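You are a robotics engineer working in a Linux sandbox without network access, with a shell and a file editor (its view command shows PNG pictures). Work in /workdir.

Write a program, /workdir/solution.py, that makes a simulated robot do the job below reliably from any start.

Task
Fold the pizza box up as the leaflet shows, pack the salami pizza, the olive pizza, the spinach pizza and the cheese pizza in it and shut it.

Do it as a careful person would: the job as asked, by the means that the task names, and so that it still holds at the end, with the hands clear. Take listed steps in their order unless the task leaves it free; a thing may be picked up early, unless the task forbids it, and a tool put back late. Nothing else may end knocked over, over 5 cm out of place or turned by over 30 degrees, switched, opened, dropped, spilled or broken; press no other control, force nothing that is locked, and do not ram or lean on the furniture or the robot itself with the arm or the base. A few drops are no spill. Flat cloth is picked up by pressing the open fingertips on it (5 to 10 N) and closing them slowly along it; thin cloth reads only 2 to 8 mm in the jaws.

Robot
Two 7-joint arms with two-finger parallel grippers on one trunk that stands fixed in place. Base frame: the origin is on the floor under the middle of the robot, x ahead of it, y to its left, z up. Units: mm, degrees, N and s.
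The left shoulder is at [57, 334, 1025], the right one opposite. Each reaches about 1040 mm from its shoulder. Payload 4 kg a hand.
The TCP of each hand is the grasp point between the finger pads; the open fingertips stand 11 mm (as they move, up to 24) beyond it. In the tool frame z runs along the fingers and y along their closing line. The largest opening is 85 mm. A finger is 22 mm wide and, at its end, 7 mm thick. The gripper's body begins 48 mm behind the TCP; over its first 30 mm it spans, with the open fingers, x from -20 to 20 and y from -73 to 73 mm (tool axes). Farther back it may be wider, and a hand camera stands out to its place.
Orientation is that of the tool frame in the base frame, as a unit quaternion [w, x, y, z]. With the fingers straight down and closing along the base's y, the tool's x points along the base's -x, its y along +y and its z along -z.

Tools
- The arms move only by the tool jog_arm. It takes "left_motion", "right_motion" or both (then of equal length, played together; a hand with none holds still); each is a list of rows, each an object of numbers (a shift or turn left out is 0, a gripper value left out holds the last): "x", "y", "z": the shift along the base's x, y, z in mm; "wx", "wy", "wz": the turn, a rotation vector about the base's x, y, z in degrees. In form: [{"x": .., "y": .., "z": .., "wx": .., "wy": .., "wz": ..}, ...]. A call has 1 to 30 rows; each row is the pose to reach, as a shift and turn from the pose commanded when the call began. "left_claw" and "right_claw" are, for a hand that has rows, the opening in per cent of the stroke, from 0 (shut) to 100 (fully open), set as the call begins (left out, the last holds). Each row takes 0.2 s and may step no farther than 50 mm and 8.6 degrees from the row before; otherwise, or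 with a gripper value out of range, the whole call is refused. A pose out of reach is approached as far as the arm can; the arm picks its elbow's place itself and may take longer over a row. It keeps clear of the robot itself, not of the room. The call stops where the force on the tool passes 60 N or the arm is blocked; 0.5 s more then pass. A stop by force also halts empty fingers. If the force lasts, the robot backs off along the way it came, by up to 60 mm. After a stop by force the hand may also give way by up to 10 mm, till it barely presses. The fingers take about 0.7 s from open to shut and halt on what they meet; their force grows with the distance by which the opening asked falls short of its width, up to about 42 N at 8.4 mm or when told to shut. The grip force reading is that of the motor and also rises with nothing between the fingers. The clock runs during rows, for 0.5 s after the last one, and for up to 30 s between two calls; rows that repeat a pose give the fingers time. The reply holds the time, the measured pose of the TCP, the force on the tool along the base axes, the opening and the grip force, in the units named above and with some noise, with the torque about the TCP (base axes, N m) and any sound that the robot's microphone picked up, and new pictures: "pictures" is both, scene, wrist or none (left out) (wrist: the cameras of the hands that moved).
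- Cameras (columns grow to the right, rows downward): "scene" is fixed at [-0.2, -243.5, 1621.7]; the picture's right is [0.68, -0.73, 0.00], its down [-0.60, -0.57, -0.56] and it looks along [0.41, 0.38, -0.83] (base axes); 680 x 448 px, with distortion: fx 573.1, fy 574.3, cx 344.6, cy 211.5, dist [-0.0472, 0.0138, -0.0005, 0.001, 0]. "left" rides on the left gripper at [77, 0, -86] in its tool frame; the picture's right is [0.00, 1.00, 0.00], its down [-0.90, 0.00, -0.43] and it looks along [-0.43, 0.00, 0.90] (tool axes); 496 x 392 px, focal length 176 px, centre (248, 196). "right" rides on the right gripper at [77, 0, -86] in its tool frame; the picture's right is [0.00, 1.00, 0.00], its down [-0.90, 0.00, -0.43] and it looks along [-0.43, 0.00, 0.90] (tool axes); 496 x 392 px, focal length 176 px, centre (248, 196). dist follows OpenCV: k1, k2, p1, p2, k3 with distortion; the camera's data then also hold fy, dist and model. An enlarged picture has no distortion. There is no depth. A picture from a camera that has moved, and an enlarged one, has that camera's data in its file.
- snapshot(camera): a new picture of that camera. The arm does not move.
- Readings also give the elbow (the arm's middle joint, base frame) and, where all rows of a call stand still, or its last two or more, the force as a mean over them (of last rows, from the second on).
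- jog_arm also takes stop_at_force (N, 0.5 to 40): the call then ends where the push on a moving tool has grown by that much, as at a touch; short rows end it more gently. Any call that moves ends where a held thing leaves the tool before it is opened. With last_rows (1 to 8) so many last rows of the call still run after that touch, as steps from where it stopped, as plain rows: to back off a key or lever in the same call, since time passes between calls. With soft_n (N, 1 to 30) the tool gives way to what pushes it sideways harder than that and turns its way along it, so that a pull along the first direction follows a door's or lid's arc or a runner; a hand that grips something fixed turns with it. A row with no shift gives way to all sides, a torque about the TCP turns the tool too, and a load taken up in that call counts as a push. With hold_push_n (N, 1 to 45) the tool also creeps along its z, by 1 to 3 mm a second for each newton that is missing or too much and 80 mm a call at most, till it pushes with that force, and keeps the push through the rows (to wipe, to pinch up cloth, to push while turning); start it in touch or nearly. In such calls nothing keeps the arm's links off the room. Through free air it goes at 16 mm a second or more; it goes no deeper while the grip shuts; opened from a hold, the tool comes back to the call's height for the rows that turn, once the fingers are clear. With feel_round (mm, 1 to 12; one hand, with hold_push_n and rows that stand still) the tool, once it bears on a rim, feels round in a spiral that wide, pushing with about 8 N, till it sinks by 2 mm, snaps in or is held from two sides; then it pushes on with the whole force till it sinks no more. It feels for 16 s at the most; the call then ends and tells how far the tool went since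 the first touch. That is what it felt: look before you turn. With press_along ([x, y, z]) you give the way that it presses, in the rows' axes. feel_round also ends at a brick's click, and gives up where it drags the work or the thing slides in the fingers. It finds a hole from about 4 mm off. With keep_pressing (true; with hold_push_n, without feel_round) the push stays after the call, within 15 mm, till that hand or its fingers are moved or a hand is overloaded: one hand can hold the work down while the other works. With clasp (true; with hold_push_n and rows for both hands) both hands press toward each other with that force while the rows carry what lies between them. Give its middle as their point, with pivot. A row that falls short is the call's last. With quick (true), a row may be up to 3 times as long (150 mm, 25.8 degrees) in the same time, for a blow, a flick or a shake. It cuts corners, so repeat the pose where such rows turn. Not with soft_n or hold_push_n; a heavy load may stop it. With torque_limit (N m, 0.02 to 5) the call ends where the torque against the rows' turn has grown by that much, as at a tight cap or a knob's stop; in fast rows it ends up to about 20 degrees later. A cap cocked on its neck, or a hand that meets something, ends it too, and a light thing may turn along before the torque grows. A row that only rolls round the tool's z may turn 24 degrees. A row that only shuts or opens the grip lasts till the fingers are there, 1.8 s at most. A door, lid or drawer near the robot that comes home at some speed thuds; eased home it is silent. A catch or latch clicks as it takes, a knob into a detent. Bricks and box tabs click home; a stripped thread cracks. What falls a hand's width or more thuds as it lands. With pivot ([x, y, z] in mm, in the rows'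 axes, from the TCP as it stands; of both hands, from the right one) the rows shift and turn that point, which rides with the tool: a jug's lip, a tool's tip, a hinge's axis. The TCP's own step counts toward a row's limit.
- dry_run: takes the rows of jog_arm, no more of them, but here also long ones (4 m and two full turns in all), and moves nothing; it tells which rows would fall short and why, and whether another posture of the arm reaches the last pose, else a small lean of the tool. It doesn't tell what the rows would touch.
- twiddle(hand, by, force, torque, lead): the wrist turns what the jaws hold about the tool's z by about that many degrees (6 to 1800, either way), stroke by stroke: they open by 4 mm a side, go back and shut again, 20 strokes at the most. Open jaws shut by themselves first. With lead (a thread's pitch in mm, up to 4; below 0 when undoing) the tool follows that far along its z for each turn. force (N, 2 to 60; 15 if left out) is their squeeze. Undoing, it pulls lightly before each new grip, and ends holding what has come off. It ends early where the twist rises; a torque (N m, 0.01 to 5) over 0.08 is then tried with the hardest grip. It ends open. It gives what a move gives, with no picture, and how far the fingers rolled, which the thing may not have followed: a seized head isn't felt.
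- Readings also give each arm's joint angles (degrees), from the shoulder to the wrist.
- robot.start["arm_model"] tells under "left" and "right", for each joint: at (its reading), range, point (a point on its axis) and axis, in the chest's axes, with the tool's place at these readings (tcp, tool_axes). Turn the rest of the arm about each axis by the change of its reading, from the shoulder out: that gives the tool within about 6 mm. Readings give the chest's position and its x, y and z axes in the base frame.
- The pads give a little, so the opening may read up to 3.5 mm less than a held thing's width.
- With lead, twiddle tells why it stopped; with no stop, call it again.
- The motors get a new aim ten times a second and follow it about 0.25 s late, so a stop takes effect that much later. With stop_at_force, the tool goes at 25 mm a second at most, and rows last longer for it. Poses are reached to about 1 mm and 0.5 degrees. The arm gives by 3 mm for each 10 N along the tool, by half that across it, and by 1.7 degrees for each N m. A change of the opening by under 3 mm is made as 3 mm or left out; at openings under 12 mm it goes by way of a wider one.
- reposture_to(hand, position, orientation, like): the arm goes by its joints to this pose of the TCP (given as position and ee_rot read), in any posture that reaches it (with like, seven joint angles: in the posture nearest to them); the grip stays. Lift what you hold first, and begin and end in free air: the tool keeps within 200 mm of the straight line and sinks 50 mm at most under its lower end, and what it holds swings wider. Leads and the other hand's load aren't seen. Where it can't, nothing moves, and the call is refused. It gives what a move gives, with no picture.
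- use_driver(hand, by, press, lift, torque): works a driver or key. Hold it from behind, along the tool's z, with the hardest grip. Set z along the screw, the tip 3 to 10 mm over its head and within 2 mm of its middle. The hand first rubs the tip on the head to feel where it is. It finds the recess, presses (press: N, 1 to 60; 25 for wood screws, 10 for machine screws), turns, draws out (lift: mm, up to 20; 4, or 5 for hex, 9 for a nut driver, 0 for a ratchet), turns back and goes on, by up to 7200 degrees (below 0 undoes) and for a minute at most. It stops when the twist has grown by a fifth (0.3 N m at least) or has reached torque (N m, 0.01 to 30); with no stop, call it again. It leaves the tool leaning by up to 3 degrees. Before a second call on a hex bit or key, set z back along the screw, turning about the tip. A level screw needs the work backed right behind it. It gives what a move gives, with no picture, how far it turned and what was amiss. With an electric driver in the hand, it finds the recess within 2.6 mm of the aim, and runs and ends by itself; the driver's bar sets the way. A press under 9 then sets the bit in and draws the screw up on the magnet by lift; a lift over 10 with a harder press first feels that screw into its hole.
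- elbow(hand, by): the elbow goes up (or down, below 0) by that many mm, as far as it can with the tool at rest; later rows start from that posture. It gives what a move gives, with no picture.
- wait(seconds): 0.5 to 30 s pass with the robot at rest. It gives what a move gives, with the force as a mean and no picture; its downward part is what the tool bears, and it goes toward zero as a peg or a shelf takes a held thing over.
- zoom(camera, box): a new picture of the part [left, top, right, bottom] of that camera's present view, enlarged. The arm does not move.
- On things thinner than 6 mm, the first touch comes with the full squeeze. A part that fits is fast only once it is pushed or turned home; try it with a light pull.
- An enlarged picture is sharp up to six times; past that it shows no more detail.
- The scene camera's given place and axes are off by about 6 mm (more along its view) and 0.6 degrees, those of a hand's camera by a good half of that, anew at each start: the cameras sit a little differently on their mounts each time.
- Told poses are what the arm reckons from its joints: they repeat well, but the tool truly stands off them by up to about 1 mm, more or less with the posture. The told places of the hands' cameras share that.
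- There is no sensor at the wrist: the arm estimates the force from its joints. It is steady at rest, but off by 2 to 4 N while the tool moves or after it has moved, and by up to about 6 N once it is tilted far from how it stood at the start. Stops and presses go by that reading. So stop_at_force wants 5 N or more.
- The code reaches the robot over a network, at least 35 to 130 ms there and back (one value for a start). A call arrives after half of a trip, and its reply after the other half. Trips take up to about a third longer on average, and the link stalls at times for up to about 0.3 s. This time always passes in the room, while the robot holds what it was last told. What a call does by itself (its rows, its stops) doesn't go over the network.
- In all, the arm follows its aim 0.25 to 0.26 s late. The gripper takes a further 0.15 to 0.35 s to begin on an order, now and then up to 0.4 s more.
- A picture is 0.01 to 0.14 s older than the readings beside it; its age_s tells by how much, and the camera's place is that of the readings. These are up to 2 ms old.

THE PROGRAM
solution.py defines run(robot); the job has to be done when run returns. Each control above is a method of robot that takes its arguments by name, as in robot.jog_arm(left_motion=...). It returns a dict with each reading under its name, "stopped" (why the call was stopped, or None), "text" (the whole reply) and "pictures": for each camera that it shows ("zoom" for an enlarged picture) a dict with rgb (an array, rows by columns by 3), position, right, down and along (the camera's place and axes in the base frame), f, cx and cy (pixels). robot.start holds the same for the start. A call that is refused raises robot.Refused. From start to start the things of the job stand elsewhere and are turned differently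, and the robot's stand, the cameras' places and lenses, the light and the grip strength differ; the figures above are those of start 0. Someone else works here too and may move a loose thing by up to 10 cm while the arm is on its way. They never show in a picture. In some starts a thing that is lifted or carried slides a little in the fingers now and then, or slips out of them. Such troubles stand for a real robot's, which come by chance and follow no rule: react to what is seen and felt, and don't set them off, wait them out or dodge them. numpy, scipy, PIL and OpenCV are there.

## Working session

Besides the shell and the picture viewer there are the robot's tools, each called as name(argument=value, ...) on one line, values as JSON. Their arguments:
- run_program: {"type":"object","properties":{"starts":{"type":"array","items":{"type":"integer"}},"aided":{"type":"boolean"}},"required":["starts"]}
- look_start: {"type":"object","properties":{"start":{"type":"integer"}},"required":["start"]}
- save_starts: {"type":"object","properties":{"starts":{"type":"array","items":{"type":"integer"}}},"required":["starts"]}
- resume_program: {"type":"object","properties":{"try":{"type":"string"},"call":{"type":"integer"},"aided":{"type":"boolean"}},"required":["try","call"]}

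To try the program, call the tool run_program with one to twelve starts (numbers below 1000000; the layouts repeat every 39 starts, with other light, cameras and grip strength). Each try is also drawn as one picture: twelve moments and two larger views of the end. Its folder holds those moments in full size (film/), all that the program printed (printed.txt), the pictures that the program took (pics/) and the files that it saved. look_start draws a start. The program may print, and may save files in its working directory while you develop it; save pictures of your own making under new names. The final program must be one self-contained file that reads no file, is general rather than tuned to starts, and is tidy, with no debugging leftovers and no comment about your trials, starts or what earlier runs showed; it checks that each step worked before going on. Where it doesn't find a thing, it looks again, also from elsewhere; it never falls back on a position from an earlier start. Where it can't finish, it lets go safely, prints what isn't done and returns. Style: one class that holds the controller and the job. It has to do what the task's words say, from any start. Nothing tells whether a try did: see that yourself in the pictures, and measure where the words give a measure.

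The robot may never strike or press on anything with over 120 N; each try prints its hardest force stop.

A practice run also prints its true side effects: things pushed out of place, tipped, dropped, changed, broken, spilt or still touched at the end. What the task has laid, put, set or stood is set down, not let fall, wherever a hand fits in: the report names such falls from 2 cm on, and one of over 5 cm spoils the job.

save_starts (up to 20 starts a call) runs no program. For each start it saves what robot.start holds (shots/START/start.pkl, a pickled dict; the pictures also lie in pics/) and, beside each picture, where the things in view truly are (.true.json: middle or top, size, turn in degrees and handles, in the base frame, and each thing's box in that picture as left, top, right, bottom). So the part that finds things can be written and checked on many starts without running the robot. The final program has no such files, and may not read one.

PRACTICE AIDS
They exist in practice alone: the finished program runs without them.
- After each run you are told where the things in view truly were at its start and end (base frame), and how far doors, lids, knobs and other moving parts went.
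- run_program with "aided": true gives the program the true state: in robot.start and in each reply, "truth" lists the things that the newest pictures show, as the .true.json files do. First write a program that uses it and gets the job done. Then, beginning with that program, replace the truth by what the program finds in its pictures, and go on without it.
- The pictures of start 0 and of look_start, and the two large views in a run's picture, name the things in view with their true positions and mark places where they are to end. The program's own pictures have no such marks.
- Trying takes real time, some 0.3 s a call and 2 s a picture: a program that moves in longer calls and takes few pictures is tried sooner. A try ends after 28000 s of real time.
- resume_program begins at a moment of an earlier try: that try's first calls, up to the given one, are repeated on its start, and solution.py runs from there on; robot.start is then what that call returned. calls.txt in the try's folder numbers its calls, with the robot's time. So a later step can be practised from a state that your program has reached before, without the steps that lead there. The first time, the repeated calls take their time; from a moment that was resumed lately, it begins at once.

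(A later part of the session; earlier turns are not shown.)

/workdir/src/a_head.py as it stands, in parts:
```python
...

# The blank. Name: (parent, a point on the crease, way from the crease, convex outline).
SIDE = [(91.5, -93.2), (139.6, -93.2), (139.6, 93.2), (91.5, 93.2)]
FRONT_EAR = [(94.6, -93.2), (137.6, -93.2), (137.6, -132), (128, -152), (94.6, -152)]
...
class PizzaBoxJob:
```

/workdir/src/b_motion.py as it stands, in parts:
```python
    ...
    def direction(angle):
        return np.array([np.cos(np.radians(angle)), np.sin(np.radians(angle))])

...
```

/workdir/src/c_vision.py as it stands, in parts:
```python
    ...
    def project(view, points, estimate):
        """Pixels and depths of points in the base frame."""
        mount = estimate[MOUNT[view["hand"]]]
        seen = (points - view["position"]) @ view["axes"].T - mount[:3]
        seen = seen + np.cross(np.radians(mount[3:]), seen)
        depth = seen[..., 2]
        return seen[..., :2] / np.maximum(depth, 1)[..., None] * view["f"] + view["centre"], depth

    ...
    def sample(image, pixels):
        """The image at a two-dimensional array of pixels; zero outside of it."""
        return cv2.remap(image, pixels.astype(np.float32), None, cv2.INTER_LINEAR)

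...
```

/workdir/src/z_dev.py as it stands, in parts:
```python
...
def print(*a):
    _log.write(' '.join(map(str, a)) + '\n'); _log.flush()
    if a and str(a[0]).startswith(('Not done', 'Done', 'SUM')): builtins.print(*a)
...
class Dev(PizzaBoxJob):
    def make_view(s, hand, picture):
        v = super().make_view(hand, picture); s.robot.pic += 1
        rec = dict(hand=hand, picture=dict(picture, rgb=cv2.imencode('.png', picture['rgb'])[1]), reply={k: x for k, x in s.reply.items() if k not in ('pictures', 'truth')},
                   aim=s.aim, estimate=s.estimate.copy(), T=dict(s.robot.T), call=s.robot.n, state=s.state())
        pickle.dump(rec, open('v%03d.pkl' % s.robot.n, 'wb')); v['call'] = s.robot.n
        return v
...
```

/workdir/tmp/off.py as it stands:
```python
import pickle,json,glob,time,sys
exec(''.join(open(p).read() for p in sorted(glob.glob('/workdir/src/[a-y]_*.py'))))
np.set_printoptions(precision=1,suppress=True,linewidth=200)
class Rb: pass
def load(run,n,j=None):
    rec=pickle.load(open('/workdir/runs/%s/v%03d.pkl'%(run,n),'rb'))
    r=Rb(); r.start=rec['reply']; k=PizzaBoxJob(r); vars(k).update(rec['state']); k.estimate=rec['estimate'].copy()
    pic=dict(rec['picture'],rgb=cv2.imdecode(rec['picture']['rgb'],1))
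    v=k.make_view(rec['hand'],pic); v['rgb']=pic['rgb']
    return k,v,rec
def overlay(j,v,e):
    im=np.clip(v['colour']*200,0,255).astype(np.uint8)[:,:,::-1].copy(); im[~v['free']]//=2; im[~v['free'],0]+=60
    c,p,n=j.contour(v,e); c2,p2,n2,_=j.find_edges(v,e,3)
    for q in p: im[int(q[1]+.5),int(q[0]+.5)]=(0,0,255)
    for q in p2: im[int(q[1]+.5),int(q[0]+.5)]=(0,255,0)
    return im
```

View /workdir/tmp/a.png

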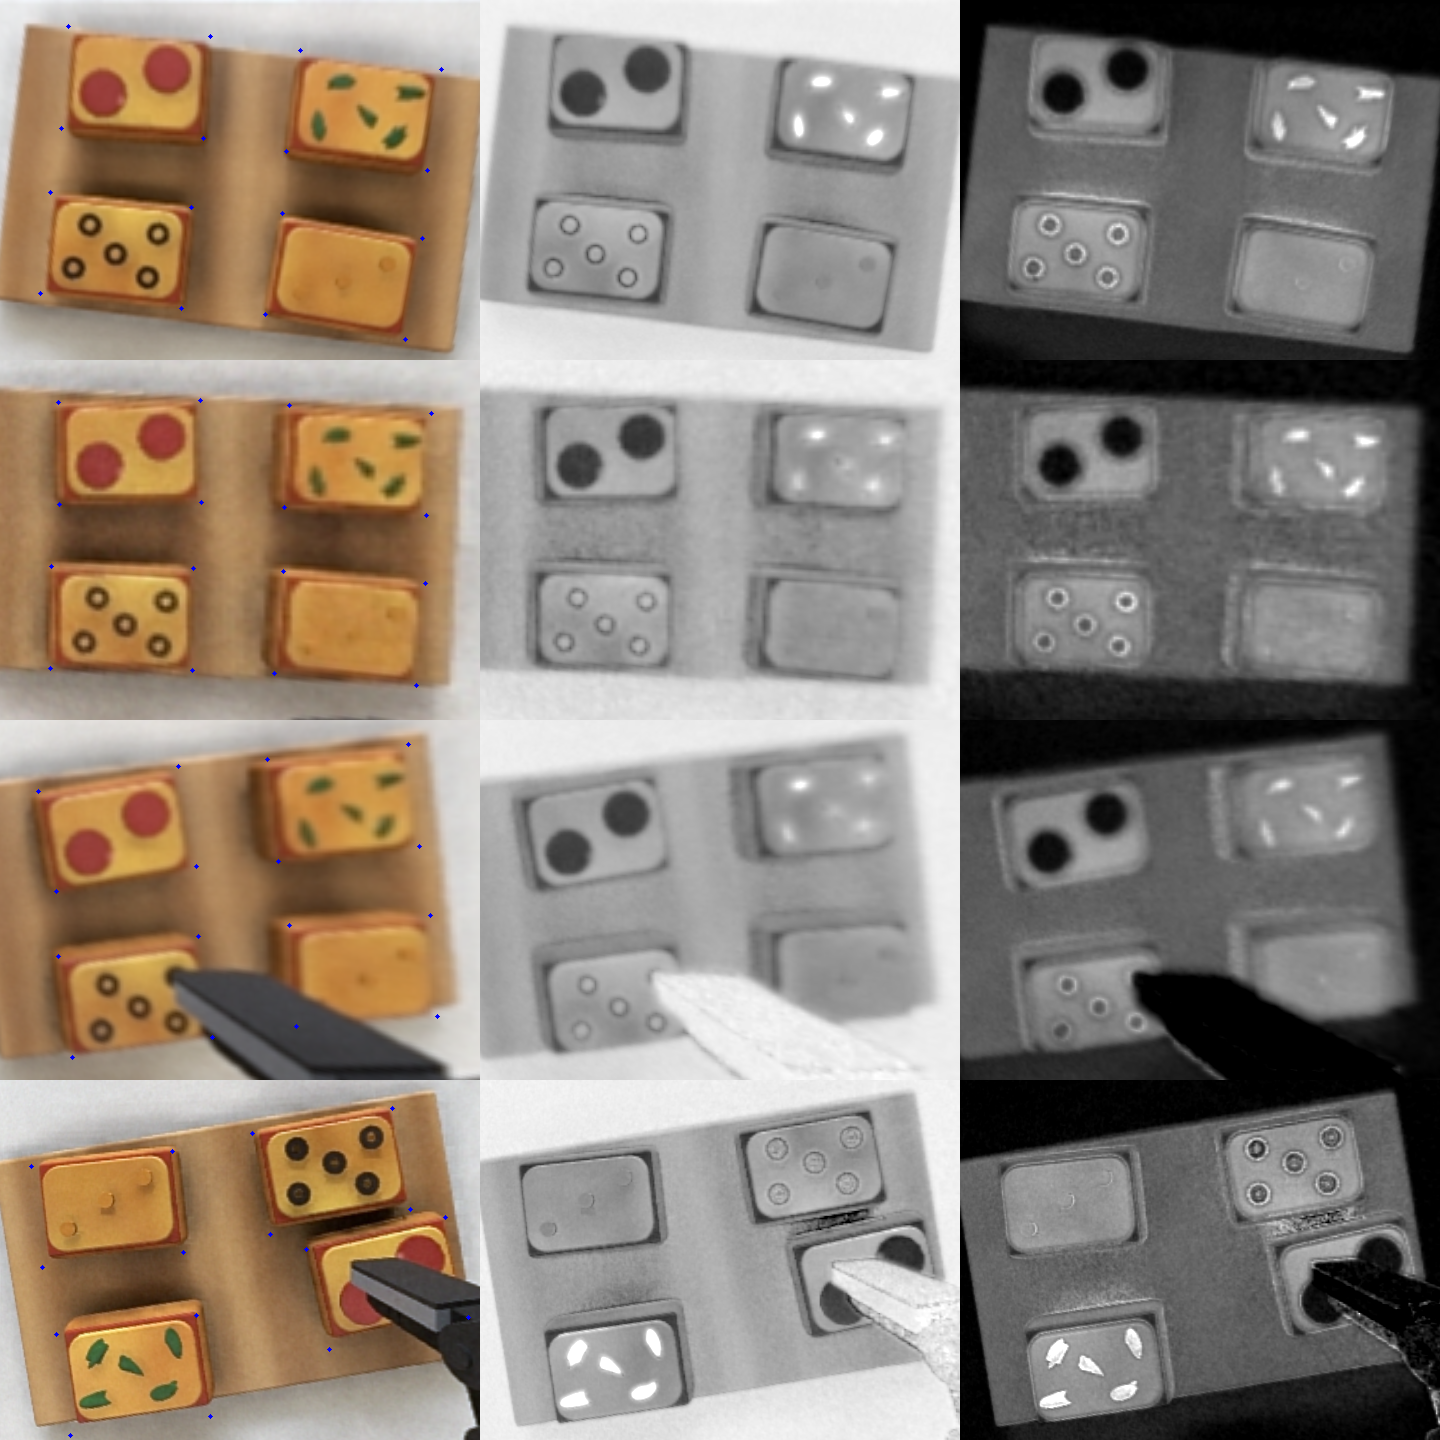

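```bash
cd /workdir
cat > src/g_pizza.py <<'E'

    # ---------------------------------------------------------------- seeing the pizzas

    @staticmethod
    def outside_cheese(points):
        """How far points in a pizza's frame lie outside of its cheese, which is a rounded rectangle."""
        beyond = np.abs(points) - CHEESE / 2 + 7
        return np.linalg.norm(np.maximum(beyond, 0), axis=-1) + np.minimum(beyond.max(-1), 0) - 7

    def pizza_pattern(self, points):
        """Weights for points in a pizza's frame: one on the cheese's margin, minus one on the sauce round it."""
        distance = self.outside_cheese(points)
        inner, outer = np.exp(-((distance + 2) / 1.3) ** 2), np.exp(-((distance - 1.5) / 1.1) ** 2)
        return inner / inner.sum() - outer / outer.sum()

    def rectify(self, view, image, pose, points):
        """An image's values at a grid of points that lie level in the frame of a pose [x, y, z, yaw]."""
        cos, sin = self.direction(pose[3])
        places = pose[:3] + points @ np.array([[cos, sin, 0], [-sin, cos, 0]])
        return self.sample(image, self.project(view, places, self.estimate)[0])

    @staticmethod
    def grid(reach, step):
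        steps = np.arange(-reach, reach + step / 2, step)
        return np.stack(np.meshgrid(steps, steps, indexing="ij"), -1)

    @staticmethod
    def yellowness(view):
        red, green, blue = np.moveaxis(view["colour"].astype(np.float32), 2, 0)
        return np.sqrt(np.clip(green - blue, 0.02, None)) * np.clip(2.5 * green / red - 0.6, 0.2, 1.3)

    def fit_pizza(self, views, pose, free_height=False):
        """Refines the pose of a pizza's top. Gives it with the contrast that the pattern found."""
        points = self.grid(38, 1.0)
        weights = self.pizza_pattern(points)
        images = [self.yellowness(view) for view in views]

        def contrast(trial):
            return np.mean([np.sum(weights * self.rectify(view, image, trial, points))
                            for view, image in zip(views, images)])

        ray = pose[:3] - views[-1]["position"]
        ways = np.eye(4)[[0, 1, 3]].tolist() + [np.r_[ray / ray[2] * 2, 0]] * free_height
        best = contrast(pose)
        for step in (2, 2, 1, 1, 1, 0.5, 0.5, 0.25):
            for way in np.array(ways) * step:
                for sign in (1, -1):
                    while (trial := contrast(pose + sign * way)) > best:
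                        pose, best = pose + sign * way, trial
        return pose, best

    def topping(self, view, pose):
        """Names the pizza at a pose, or gives None if there is no cheese."""
        points = self.grid(32, 1.0)
        colour = self.rectify(view, view["colour"].astype(np.float32), pose, points)
        red, green, blue = colour[self.outside_cheese(points) < -3].T + 1e-3
        cheese = ((green - blue) / red > 0.33) & (green / red > 0.52) & (green / red < 0.9)
        if cheese.mean() < 0.35:
            return None
        shares = {"salami": np.mean(green / red < 0.42) / 0.1, "spinach": np.mean(green / red > 0.95) / 0.03}
        if max(shares.values()) > 1:
            return max(shares, key=shares.get)
        return "olive" if np.mean(red < 0.55 * np.median(red[cheese])) > 0.04 else "cheese"

    def find_pizzas(self, view, middle, reach):
        """The pizzas that a view shows within reach of a place at their tops' height, by name."""
        points = self.grid(reach, 1.25)
        level = self.rectify(view, self.yellowness(view), np.r_[middle[:3], 0], points)
        yaws = np.arange(-90, 90, 6.0)
        scores = []
        for yaw in yaws:
            cos, sin = self.direction(yaw)
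            scores.append(cv2.filter2D(level, -1, self.pizza_pattern(self.grid(45, 1.25) @ [[cos, -sin], [sin, cos]])))
        score, found = np.max(scores, axis=0), {}
        for _ in range(10):
            peak = np.unravel_index(np.argmax(score), score.shape)
            score[np.linalg.norm(points - points[peak], axis=2) < 30] = 0
            yaw = yaws[np.argmax([layer[peak] for layer in scores])]
            pose, contrast = self.fit_pizza([view], np.r_[middle[:2] + points[peak], middle[2], yaw])
            name = self.topping(view, pose)
            self.seen.append((name, round(float(contrast), 3)))
            if contrast > 0.08 and name and all(np.hypot(*(pose - other)[:2]) > 35 for other in found.values()):
                found.setdefault(name, pose)
        return found
E
python3 - <<'E'
p='/workdir/src/a_head.py'; s=open(p).read()
s=s.replace('''
# The blank.''','''
PIZZAS = ("salami", "olive", "spinach", "cheese")
PIZZA = np.array([71.0, 51.0])
CHEESE = np.array([64.0, 46.0])
CHEESE_HEIGHT = 16.0

# The blank.''')
open(p,'w').write(s)
E
cat > tmp/t5.py <<'E'
exec(open('/workdir/tmp/off.py').read())
for run in ('041_start7','041_start30','041_start35'):
    vs=[]
    for f in sorted(glob.glob('/workdir/runs/%s/v*.pkl'%run))[-4:]:
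        j,v,rec=load(run,int(f[-7:-4])); j.seen=[]; t0=time.time(); vs.append(v)
        T={n[:-6]:t for n,t in rec['T'].items() if n.endswith(' pizza')}
        c=np.mean([t['centre'] for t in T.values()],0)
        r=j.find_pizzas(v,np.r_[c[:2]+20,j.estimate[Z]+10+CHEESE_HEIGHT],230)
        print(run,'%.1fs'%(time.time()-t0),j.seen[:7])
        print('    ',[(n,np.r_[p[:2]-T[n]['centre'][:2],(p[3]-T[n]['yaw'])%180-90]) for n,p in r.items()])
        if len(vs)==2: R=r
    for n,p in R.items():
        q,c=j.fit_pizza(vs[:2],p,True); print('  two',n,np.r_[q[:2]-T[n]['centre'][:2],q[2]-750],round(c,3),'one',j.fit_pizza(vs[1:2],p,True)[0][2]-750)
E
python3 tmp/t5.py
```

```text
041_start7 0.6s [('salami', 0.219), ('olive', 0.183), ('olive', 0.171), (None, 0.15), ('cheese', 0.136), (None, 0.128), (None, 0.114)]
     [('salami', array([ 0.8,  0.2, -1.5])), ('olive', array([0.8, 0.8, 0.2])), ('cheese', array([0.8, 0.2, 2.2]))]
041_start7 0.6s [('spinach', 0.28), ('salami', 0.278), ('olive', 0.237), ('cheese', 0.233), (None, 0.213), ('spinach', 0.203), (None, 0.125)]
     [('spinach', array([ 0., -2.,  0.])), ('salami', array([ 0. , -1.5, -0.2])), ('olive', array([ 0.2, -2.2, -0.2])), ('cheese', array([ 0.2, -2. ,  0.2]))]
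041_start7 0.6s [('olive', 0.248), ('salami', 0.209), ('olive', 0.168), (None, 0.147), (None, 0.124), ('olive', 0.119), (None, 0.116)]
     [('olive', array([1.2, 2.2, 0. ])), ('salami', array([ 1.2,  1. , -2.2]))]
041_start7 0.6s [('salami', 0.336), ('spinach', 0.286), ('olive', 0.228), (None, 0.227), ('cheese', 0.199), (None, 0.147), (None, 0.146)]
     [('salami', array([ 0.8, -0.8,  0. ])), ('spinach', array([ 1. , -1.5, -0.2])), ('olive', array([ 1. , -1.5, -0.8])), ('cheese', array([ 1. , -1.2,  0.8]))]
  two spinach [ 0.5 -1.8 16. ] 0.218 one 10.485476760022948
  two salami [ 0.6 -0.6 17.5] 0.234 one 11.985476760022948
  two olive [ 0.5 -1.8 16. ] 0.191 one 7.485476760022948
  two cheese [ 0.5 -1.8 16. ] 0.181 one 5.985476760022948
041_start30 0.6s [('olive', 0.195), ('salami', 0.202), ('olive', 0.17), ('cheese', 0.147), (None, 0.148), (None, 0.121), (None, 0.107)]
     [('olive', array([ 1.5,  0.5, -1.2])), ('salami', array([ 0.8, -1.2,  0. ])), ('cheese', array([ 2. , -1.2,  6.2]))]
041_start30 0.6s [(None, 0.286), ('spinach', 0.287), ('olive', 0.254), ('cheese', 0.243), (None, 0.184), ('spinach', 0.203), (None, 0.129)]
     [('spinach', array([ 0.5, -3. ,  0.5])), ('olive', array([ 0. , -2.5,  0.2])), ('cheese', array([ 1. , -3. ,  0.8]))]
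041_start30 0.6s [('salami', 0.193), ('olive', 0.171), (None, 0.169), ('cheese', 0.16), (None, 0.123), (None, 0.119), (None, 0.115)]
     [('salami', array([ 1.8, -0.8, -0.2])), ('olive', array([120.5, -79.2,   1.5])), ('cheese', array([ 4.8, -3. , 17.5]))]
041_start30 0.6s [('cheese', 0.304), ('spinach', 0.25), ('olive', 0.223), ('cheese', 0.186), (None, 0.159), (None, 0.143), (None, 0.17)]
     [('cheese', array([-109.5,  -90.5,   -6.5])), ('spinach', array([ 1.5, -2.2,  0.8])), ('olive', array([1. , 0.5, 0. ]))]
  two spinach [ 0.1 -2.1 17.3] 0.217 one 11.827163689227746
  two olive [ 0.4 -2.4 17.8] 0.197 one 8.827163689227746
  two cheese [ 1.1 -3.  16.8] 0.188 one 6.827163689227746
041_start35 0.6s [('cheese', 0.195), ('cheese', 0.164), ('cheese', 0.146), (None, 0.128), ('cheese', 0.123), (None, 0.098), (None, 0.098)]
     [('cheese', array([-124.5,  -69.5,   -6.5]))]
041_start35 0.6s [(None, 0.226), (None, 0.237), ('olive', 0.209), ('cheese', 0.188), (None, 0.184), (None, 0.139), (None, 0.133)]
     [('olive', array([ 0.2, -0.5,  0. ])), ('cheese', array([ 0.2, -1. ,  1. ]))]
041_start35 0.6s [('salami', 0.201), ('spinach', 0.189), ('cheese', 0.149), ('olive', 0.141), (None, 0.136), (None, 0.091), (None, 0.093)]
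     [('salami', array([ 0. ,  1.8, -0.5])), ('spinach', array([-103.2,   99.2,   -1.2])), ('cheese', array([1. , 2. , 0.2])), ('olive', array([105.2, -96. ,   1.5]))]
041_start35 0.6s [(None, 0.292), (None, 0.238), ('olive', 0.212), (None, 0.177), (None, 0.181), (None, 0.176), ('cheese', 0.166)]
     [('olive', array([-1. ,  1.5,  0. ])), ('cheese', array([-0.8,  0.5,  1. ]))]
  two olive [-0.2  0.3 14.7] 0.18 one 9.211734130177092
  two cheese [ 1.4 -0.5 12.7] 0.154 one 7.711734130177092
```

```bash
cd /workdir && sed -i 's/CHEESE = np.array(\[64.0, 46.0\])/CHEESE = np.array([62.0, 44.5])/' src/a_head.py && cat > tmp/pdata.py <<'E'
exec(open('/workdir/tmp/off.py').read())
def dataset():
    for run in sorted(glob.glob('/workdir/runs/041_start[73]*'))+sorted(glob.glob('/workdir/runs/037_start[23]*')):
        for f in sorted(glob.glob(run+'/v*.pkl'))[(-4 if '041' in run else -3):]:
            try: j,v,rec=load(run.split('/')[-1],int(f[-7:-4]))
            except Exception as e: continue
            yield f[-22:],j,v,{n[:-6]:t for n,t in rec['T'].items() if n.endswith(' pizza')}
    for i in range(39):
        r=Rb(); r.start=pickle.load(open(f'/workdir/shots/{i}/start.pkl','rb')); j=PizzaBoxJob(r); T={}
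        for f in glob.glob(f'/workdir/shots/{i}/pics/*.true.json'):
            for t in json.load(open(f))['things']:
                if t['name'].endswith(' pizza'): T[t['name'][:-6]]=t
        j.estimate[Z]=740
        yield 'shot%d'%i,j,j.make_view('right',r.start['pictures']['right']),T
def visible(j,v,t):
    pose=np.r_[t['centre'][:2],766,t['yaw']+90]; pts=j.grid(30,3.)*[1.1,.8]
    rgb=j.rectify(v,v['colour'].astype(np.float32),pose,pts)
    return (rgb[...,0]-rgb[...,2]<.08).mean()<.1 and j.rectify(v,np.ones(v['kind'].shape,np.float32),pose,pts*1.2).min()>.9, pose
E
cat > tmp/t6.py <<'E'
exec(open('/workdir/tmp/pdata.py').read())
D={}
for tag,j,v,T in dataset():
    for n,t in T.items():
        ok,pose=visible(j,v,t); dist=np.linalg.norm(pose[:3]-v['position'])
        if not ok or dist>400: continue
        pose,c=j.fit_pizza([v],pose); pts=j.grid(32,1.); ins=j.outside_cheese(pts)<-3
        col=j.rectify(v,v['colour'].astype(np.float32),pose,pts)[ins]+1e-3; y=col[:,1]-col[:,2]
        ref=np.median(col[y>np.percentile(y,60)],0); rel=np.log(col/ref); hue=rel[:,1]-rel[:,0]
        ring=j.rectify(v,v['colour'].astype(np.float32),pose,j.grid(40,1.))[np.abs(j.outside_cheese(j.grid(40,1.))-1.8)<1].mean(0)
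        D.setdefault(n,[]).append([dist,c,ref[0],ref[1]/ref[0],(ref[1]-ref[2])/ref[0],np.percentile(hue,12),np.percentile(hue,96),np.percentile(rel[:,0],5),np.percentile(rel[:,1],5),ring[1]/ring[0]])
np.set_printoptions(precision=2)
print('dist contrast R G/R (G-B)/R hue12 hue96 R5 G5 ringG/R')
for n,d in D.items():
    print(n,len(d)); print(np.percentile(d,[0,10,50,90,100],axis=0))
E
python3 tmp/t6.py
```

```text
dist contrast R G/R (G-B)/R hue12 hue96 R5 G5 ringG/R
salami 49
[[167.91   0.04   0.79   0.75   0.31  -0.77   0.02  -0.93  -1.18   0.57]
 [214.82   0.17   0.88   0.75   0.35  -0.68   0.03  -0.44  -1.05   0.6 ]
 [324.67   0.24   0.92   0.76   0.38  -0.62   0.04  -0.37  -0.97   0.64]
 [387.44   0.29   0.95   0.78   0.4   -0.54   0.06  -0.34  -0.87   0.69]
 [399.32   0.36   0.97   0.79   0.43  -0.36   0.07  -0.33  -0.7    0.74]]
olive 43
[[171.44   0.04   0.78   0.74   0.3   -0.28   0.05  -1.44  -1.86   0.59]
 [184.48   0.15   0.84   0.75   0.35  -0.22   0.06  -1.3   -1.53   0.6 ]
 [333.76   0.24   0.87   0.77   0.37  -0.14   0.06  -0.96  -1.15   0.63]
 [384.08   0.31   0.9    0.78   0.39  -0.11   0.08  -0.64  -0.81   0.69]
 [396.81   0.32   0.93   0.79   0.4   -0.06   0.2   -0.47  -0.58   0.74]]
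spinach 42
[[201.55   0.14   0.87   0.72   0.3   -0.08   0.13  -1.18  -0.7    0.58]
 [243.25   0.17   0.92   0.73   0.36  -0.08   0.17  -1.08  -0.68   0.59]
 [330.3    0.23   0.96   0.74   0.37  -0.07   0.32  -0.9   -0.59   0.63]
 [384.44   0.29   0.98   0.75   0.39  -0.06   0.47  -0.66  -0.49   0.68]
 [398.54   0.41   1.01   0.77   0.4   -0.05   0.69  -0.51  -0.41   0.73]]
cheese 36
[[179.13   0.1    0.78   0.7    0.28  -0.12   0.02  -0.41  -0.45   0.57]
 [242.47   0.14   0.86   0.71   0.33  -0.06   0.03  -0.13  -0.18   0.59]
 [334.55   0.21   0.89   0.71   0.36  -0.05   0.04  -0.07  -0.12   0.63]
 [389.78   0.26   0.9    0.73   0.38  -0.04   0.05  -0.05  -0.1    0.68]
 [398.77   0.33   0.91   0.74   0.38  -0.03   0.08  -0.05  -0.09   0.83]]
```

```bash
cd /workdir && python3 - <<'E'
p='/workdir/src/g_pizza.py'; s=open(p).read()
a=s.index('    def topping'); b=s.index('    def find_pizzas')
s=s[:a]+'''    def topping(self, view, pose):
        """Names the pizza at a pose, or gives None if there is no cheese with sauce round it."""
        points = self.grid(38, 1.0)
        distance = self.outside_cheese(points)
        colour = self.rectify(view, view["colour"].astype(np.float32), pose, points) + 1e-3
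        yellow = colour[..., 1] - colour[..., 2]
        top = distance < -3
        cheese = np.median(colour[top & (yellow >= np.percentile(yellow[top], 60))], axis=0)
        margin, rim = np.abs(distance + 2.5) < 1.5, np.abs(distance - 2) < 1
        corners = [(np.sign(points) == (along, across)).all(2) for along in (-1, 1) for across in (-1, 1)]
        bounded = min(np.median(yellow[margin & corner]) - np.median(yellow[rim & corner]) for corner in corners)
        self.info = ((cheese[1] - cheese[2]) / cheese[0], bounded / (cheese[1] - cheese[2]), cheese[1] / cheese[0])
        if cheese[1] - cheese[2] < 0.28 * cheese[0] or bounded < 0.12 * (cheese[1] - cheese[2]):
            return None
        red, green, _ = np.log(colour[top] / cheese).T
        dark = red <= np.percentile(red, 6)
        if np.percentile(green - red, 12) < -0.33:
            return "salami"
        if red[dark].mean() > -0.35:
            return "cheese"
        return "spinach" if np.mean((green - red)[dark]) > 0.05 else "olive"

'''+s[b:]
s=s.replace("self.seen.append((name, round(float(contrast), 3)))","self.seen.append((name, pose, contrast, *self.info))")
open(p,'w').write(s)
E
cat > tmp/t7.py <<'E'
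exec(open('/workdir/tmp/pdata.py').read())
good=[];bad=[];miss=0;tot=0;err=[]
np.set_printoptions(precision=2)
for tag,j,v,T in dataset():
    if not T: continue
    j.seen=[]; c=np.mean([t['centre'] for t in T.values()],0)
    r=j.find_pizzas(v,np.r_[c[:2]+20,766],230)
    for name,pose,*f in j.seen:
        d=min(np.hypot(*(pose[:2]-t['centre'][:2])) for t in T.values()) 
        if d<9: good.append(f)
        elif d>40 and len(T)==4: bad.append(f)
    for n,t in T.items():
        ok,pose=visible(j,v,t); dist=np.linalg.norm(pose[:3]-v['position'])
        if n in r and np.hypot(*(r[n][:2]-t['centre'][:2]))>12: print('WRONG',tag,n,ok,int(dist),r[n],[np.array(f) for m,p,*f in j.seen if p is r[n]])
        if ok and dist<350:
            tot+=1
            if n not in r: miss+=1; print('miss',tag,n,int(dist),[(m,np.array(f)) for m,p,*f in j.seen if np.hypot(*(p[:2]-t['centre'][:2]))<12])
print(miss,tot); print(np.percentile(good,[0,5,50,95,100],axis=0)); print(np.percentile(bad,[0,50,90,99,100],axis=0))
E
python3 tmp/t7.py
```

```text
miss s/041_start30/v355.pkl salami 256 [(None, array([0.22, 0.38, 0.1 , 0.75]))]
miss s/041_start35/v377.pkl cheese 321 [('spinach', array([0.15, 0.37, 0.23, 0.71]))]
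miss shot5 salami 326 [(None, array([0.26, 0.38, 0.1 , 0.75]))]
miss shot20 salami 348 [(None, array([0.27, 0.4 , 0.06, 0.75]))]
miss shot26 olive 342 [(None, array([0.21, 0.38, 0.12, 0.75]))]
miss shot37 salami 307 [(None, array([0.29, 0.38, 0.09, 0.75]))]
6 110
[[ 0.11  0.27 -0.23  0.68]
 [ 0.14  0.33  0.08  0.71]
 [ 0.22  0.37  0.23  0.75]
 [ 0.3   0.39  0.4   0.78]
 [ 0.41  0.43  0.68  0.79]]
[[ 0.01  0.03 -0.17  0.7 ]
 [ 0.13  0.2   0.    0.78]
 [ 0.16  0.3   0.13  0.86]
 [ 0.2   1.13  0.31  2.43]
 [ 0.21  1.17  0.35  2.47]]<string>:933: RuntimeWarning: invalid value encountered in scalar divide
```

```bash
cd /workdir && python3 - <<'E'
p='/workdir/src/g_pizza.py'; s=open(p).read()
a=s.index('        margin, rim ='); b=s.index('        red, green, _ =')
s=s[:a]+'''        sauce = np.percentile((colour[..., 1] / colour[..., 0])[np.abs(distance - 2) < 1], 25)
        self.info = ((cheese[1] - cheese[2]) / cheese[0], sauce / (cheese[1] / cheese[0]), cheese[1] / cheese[0], cheese[0])
        if not (0.28 < (cheese[1] - cheese[2]) / cheese[0] and sauce / 0.92 < cheese[1] / cheese[0] < 0.85):
            return None
'''+s[b:]
open(p,'w').write(s)
p='/workdir/tmp/t7.py'; s=open(p).read()
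s=s.replace("elif d>40 and len(T)==4: bad.append(f)","elif d>40 and len(T)==4:\n            bad.append(f)\n            if name: print('false',tag,name,int(d),np.array(f))")
open(p,'w').write(s)
E
python3 tmp/t7.py 2>&1 | tail -40
```

```text
miss s/041_start35/v377.pkl cheese 321 [('spinach', array([0.15, 0.37, 0.88, 0.71, 0.91]))]
WRONG s/037_start27/v024.pkl olive False 295 [ 474.75 -161.25  766.     81.5 ] [array([0.11, 0.33, 0.92, 0.74, 0.76])]
WRONG s/037_start35/v030.pkl spinach False 243 [495.75   2.25 766.    -4.  ] [array([0.12, 0.35, 0.86, 0.68, 0.86])]
WRONG s/037_start36/v031.pkl spinach False 247 [643.25  14.75 766.    11.5 ] [array([0.18, 0.35, 0.78, 0.69, 0.84])]
WRONG shot6 olive False 330 [355.5    3.5  766.   -89.25] [array([0.26, 0.34, 0.74, 0.74, 0.88])]
false shot9 cheese 51 [0.17 0.28 0.91 0.78 0.82]
false shot9 olive 49 [0.14 0.31 0.9  0.74 0.8 ]
WRONG shot9 olive False 691 [571.25 -19.5  766.    31.  ] [array([0.19, 0.35, 0.86, 0.74, 0.91])]
WRONG shot9 cheese False 700 [492.25 -67.   766.    31.  ] [array([0.17, 0.28, 0.91, 0.78, 0.82])]
1 110
[[0.11 0.27 0.55 0.68 0.78]
 [0.14 0.33 0.65 0.71 0.83]
 [0.22 0.37 0.76 0.75 0.9 ]
 [0.3  0.39 0.86 0.78 0.97]
 [0.41 0.43 0.91 0.79 1.01]]
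[[0.01 0.03 0.42 0.7  0.26]
 [0.13 0.2  0.99 0.78 0.74]
 [0.16 0.3  1.05 0.86 0.83]
 [0.2  1.13 1.26 2.43 0.97]
 [0.21 1.17 1.29 2.47 0.99]]
```

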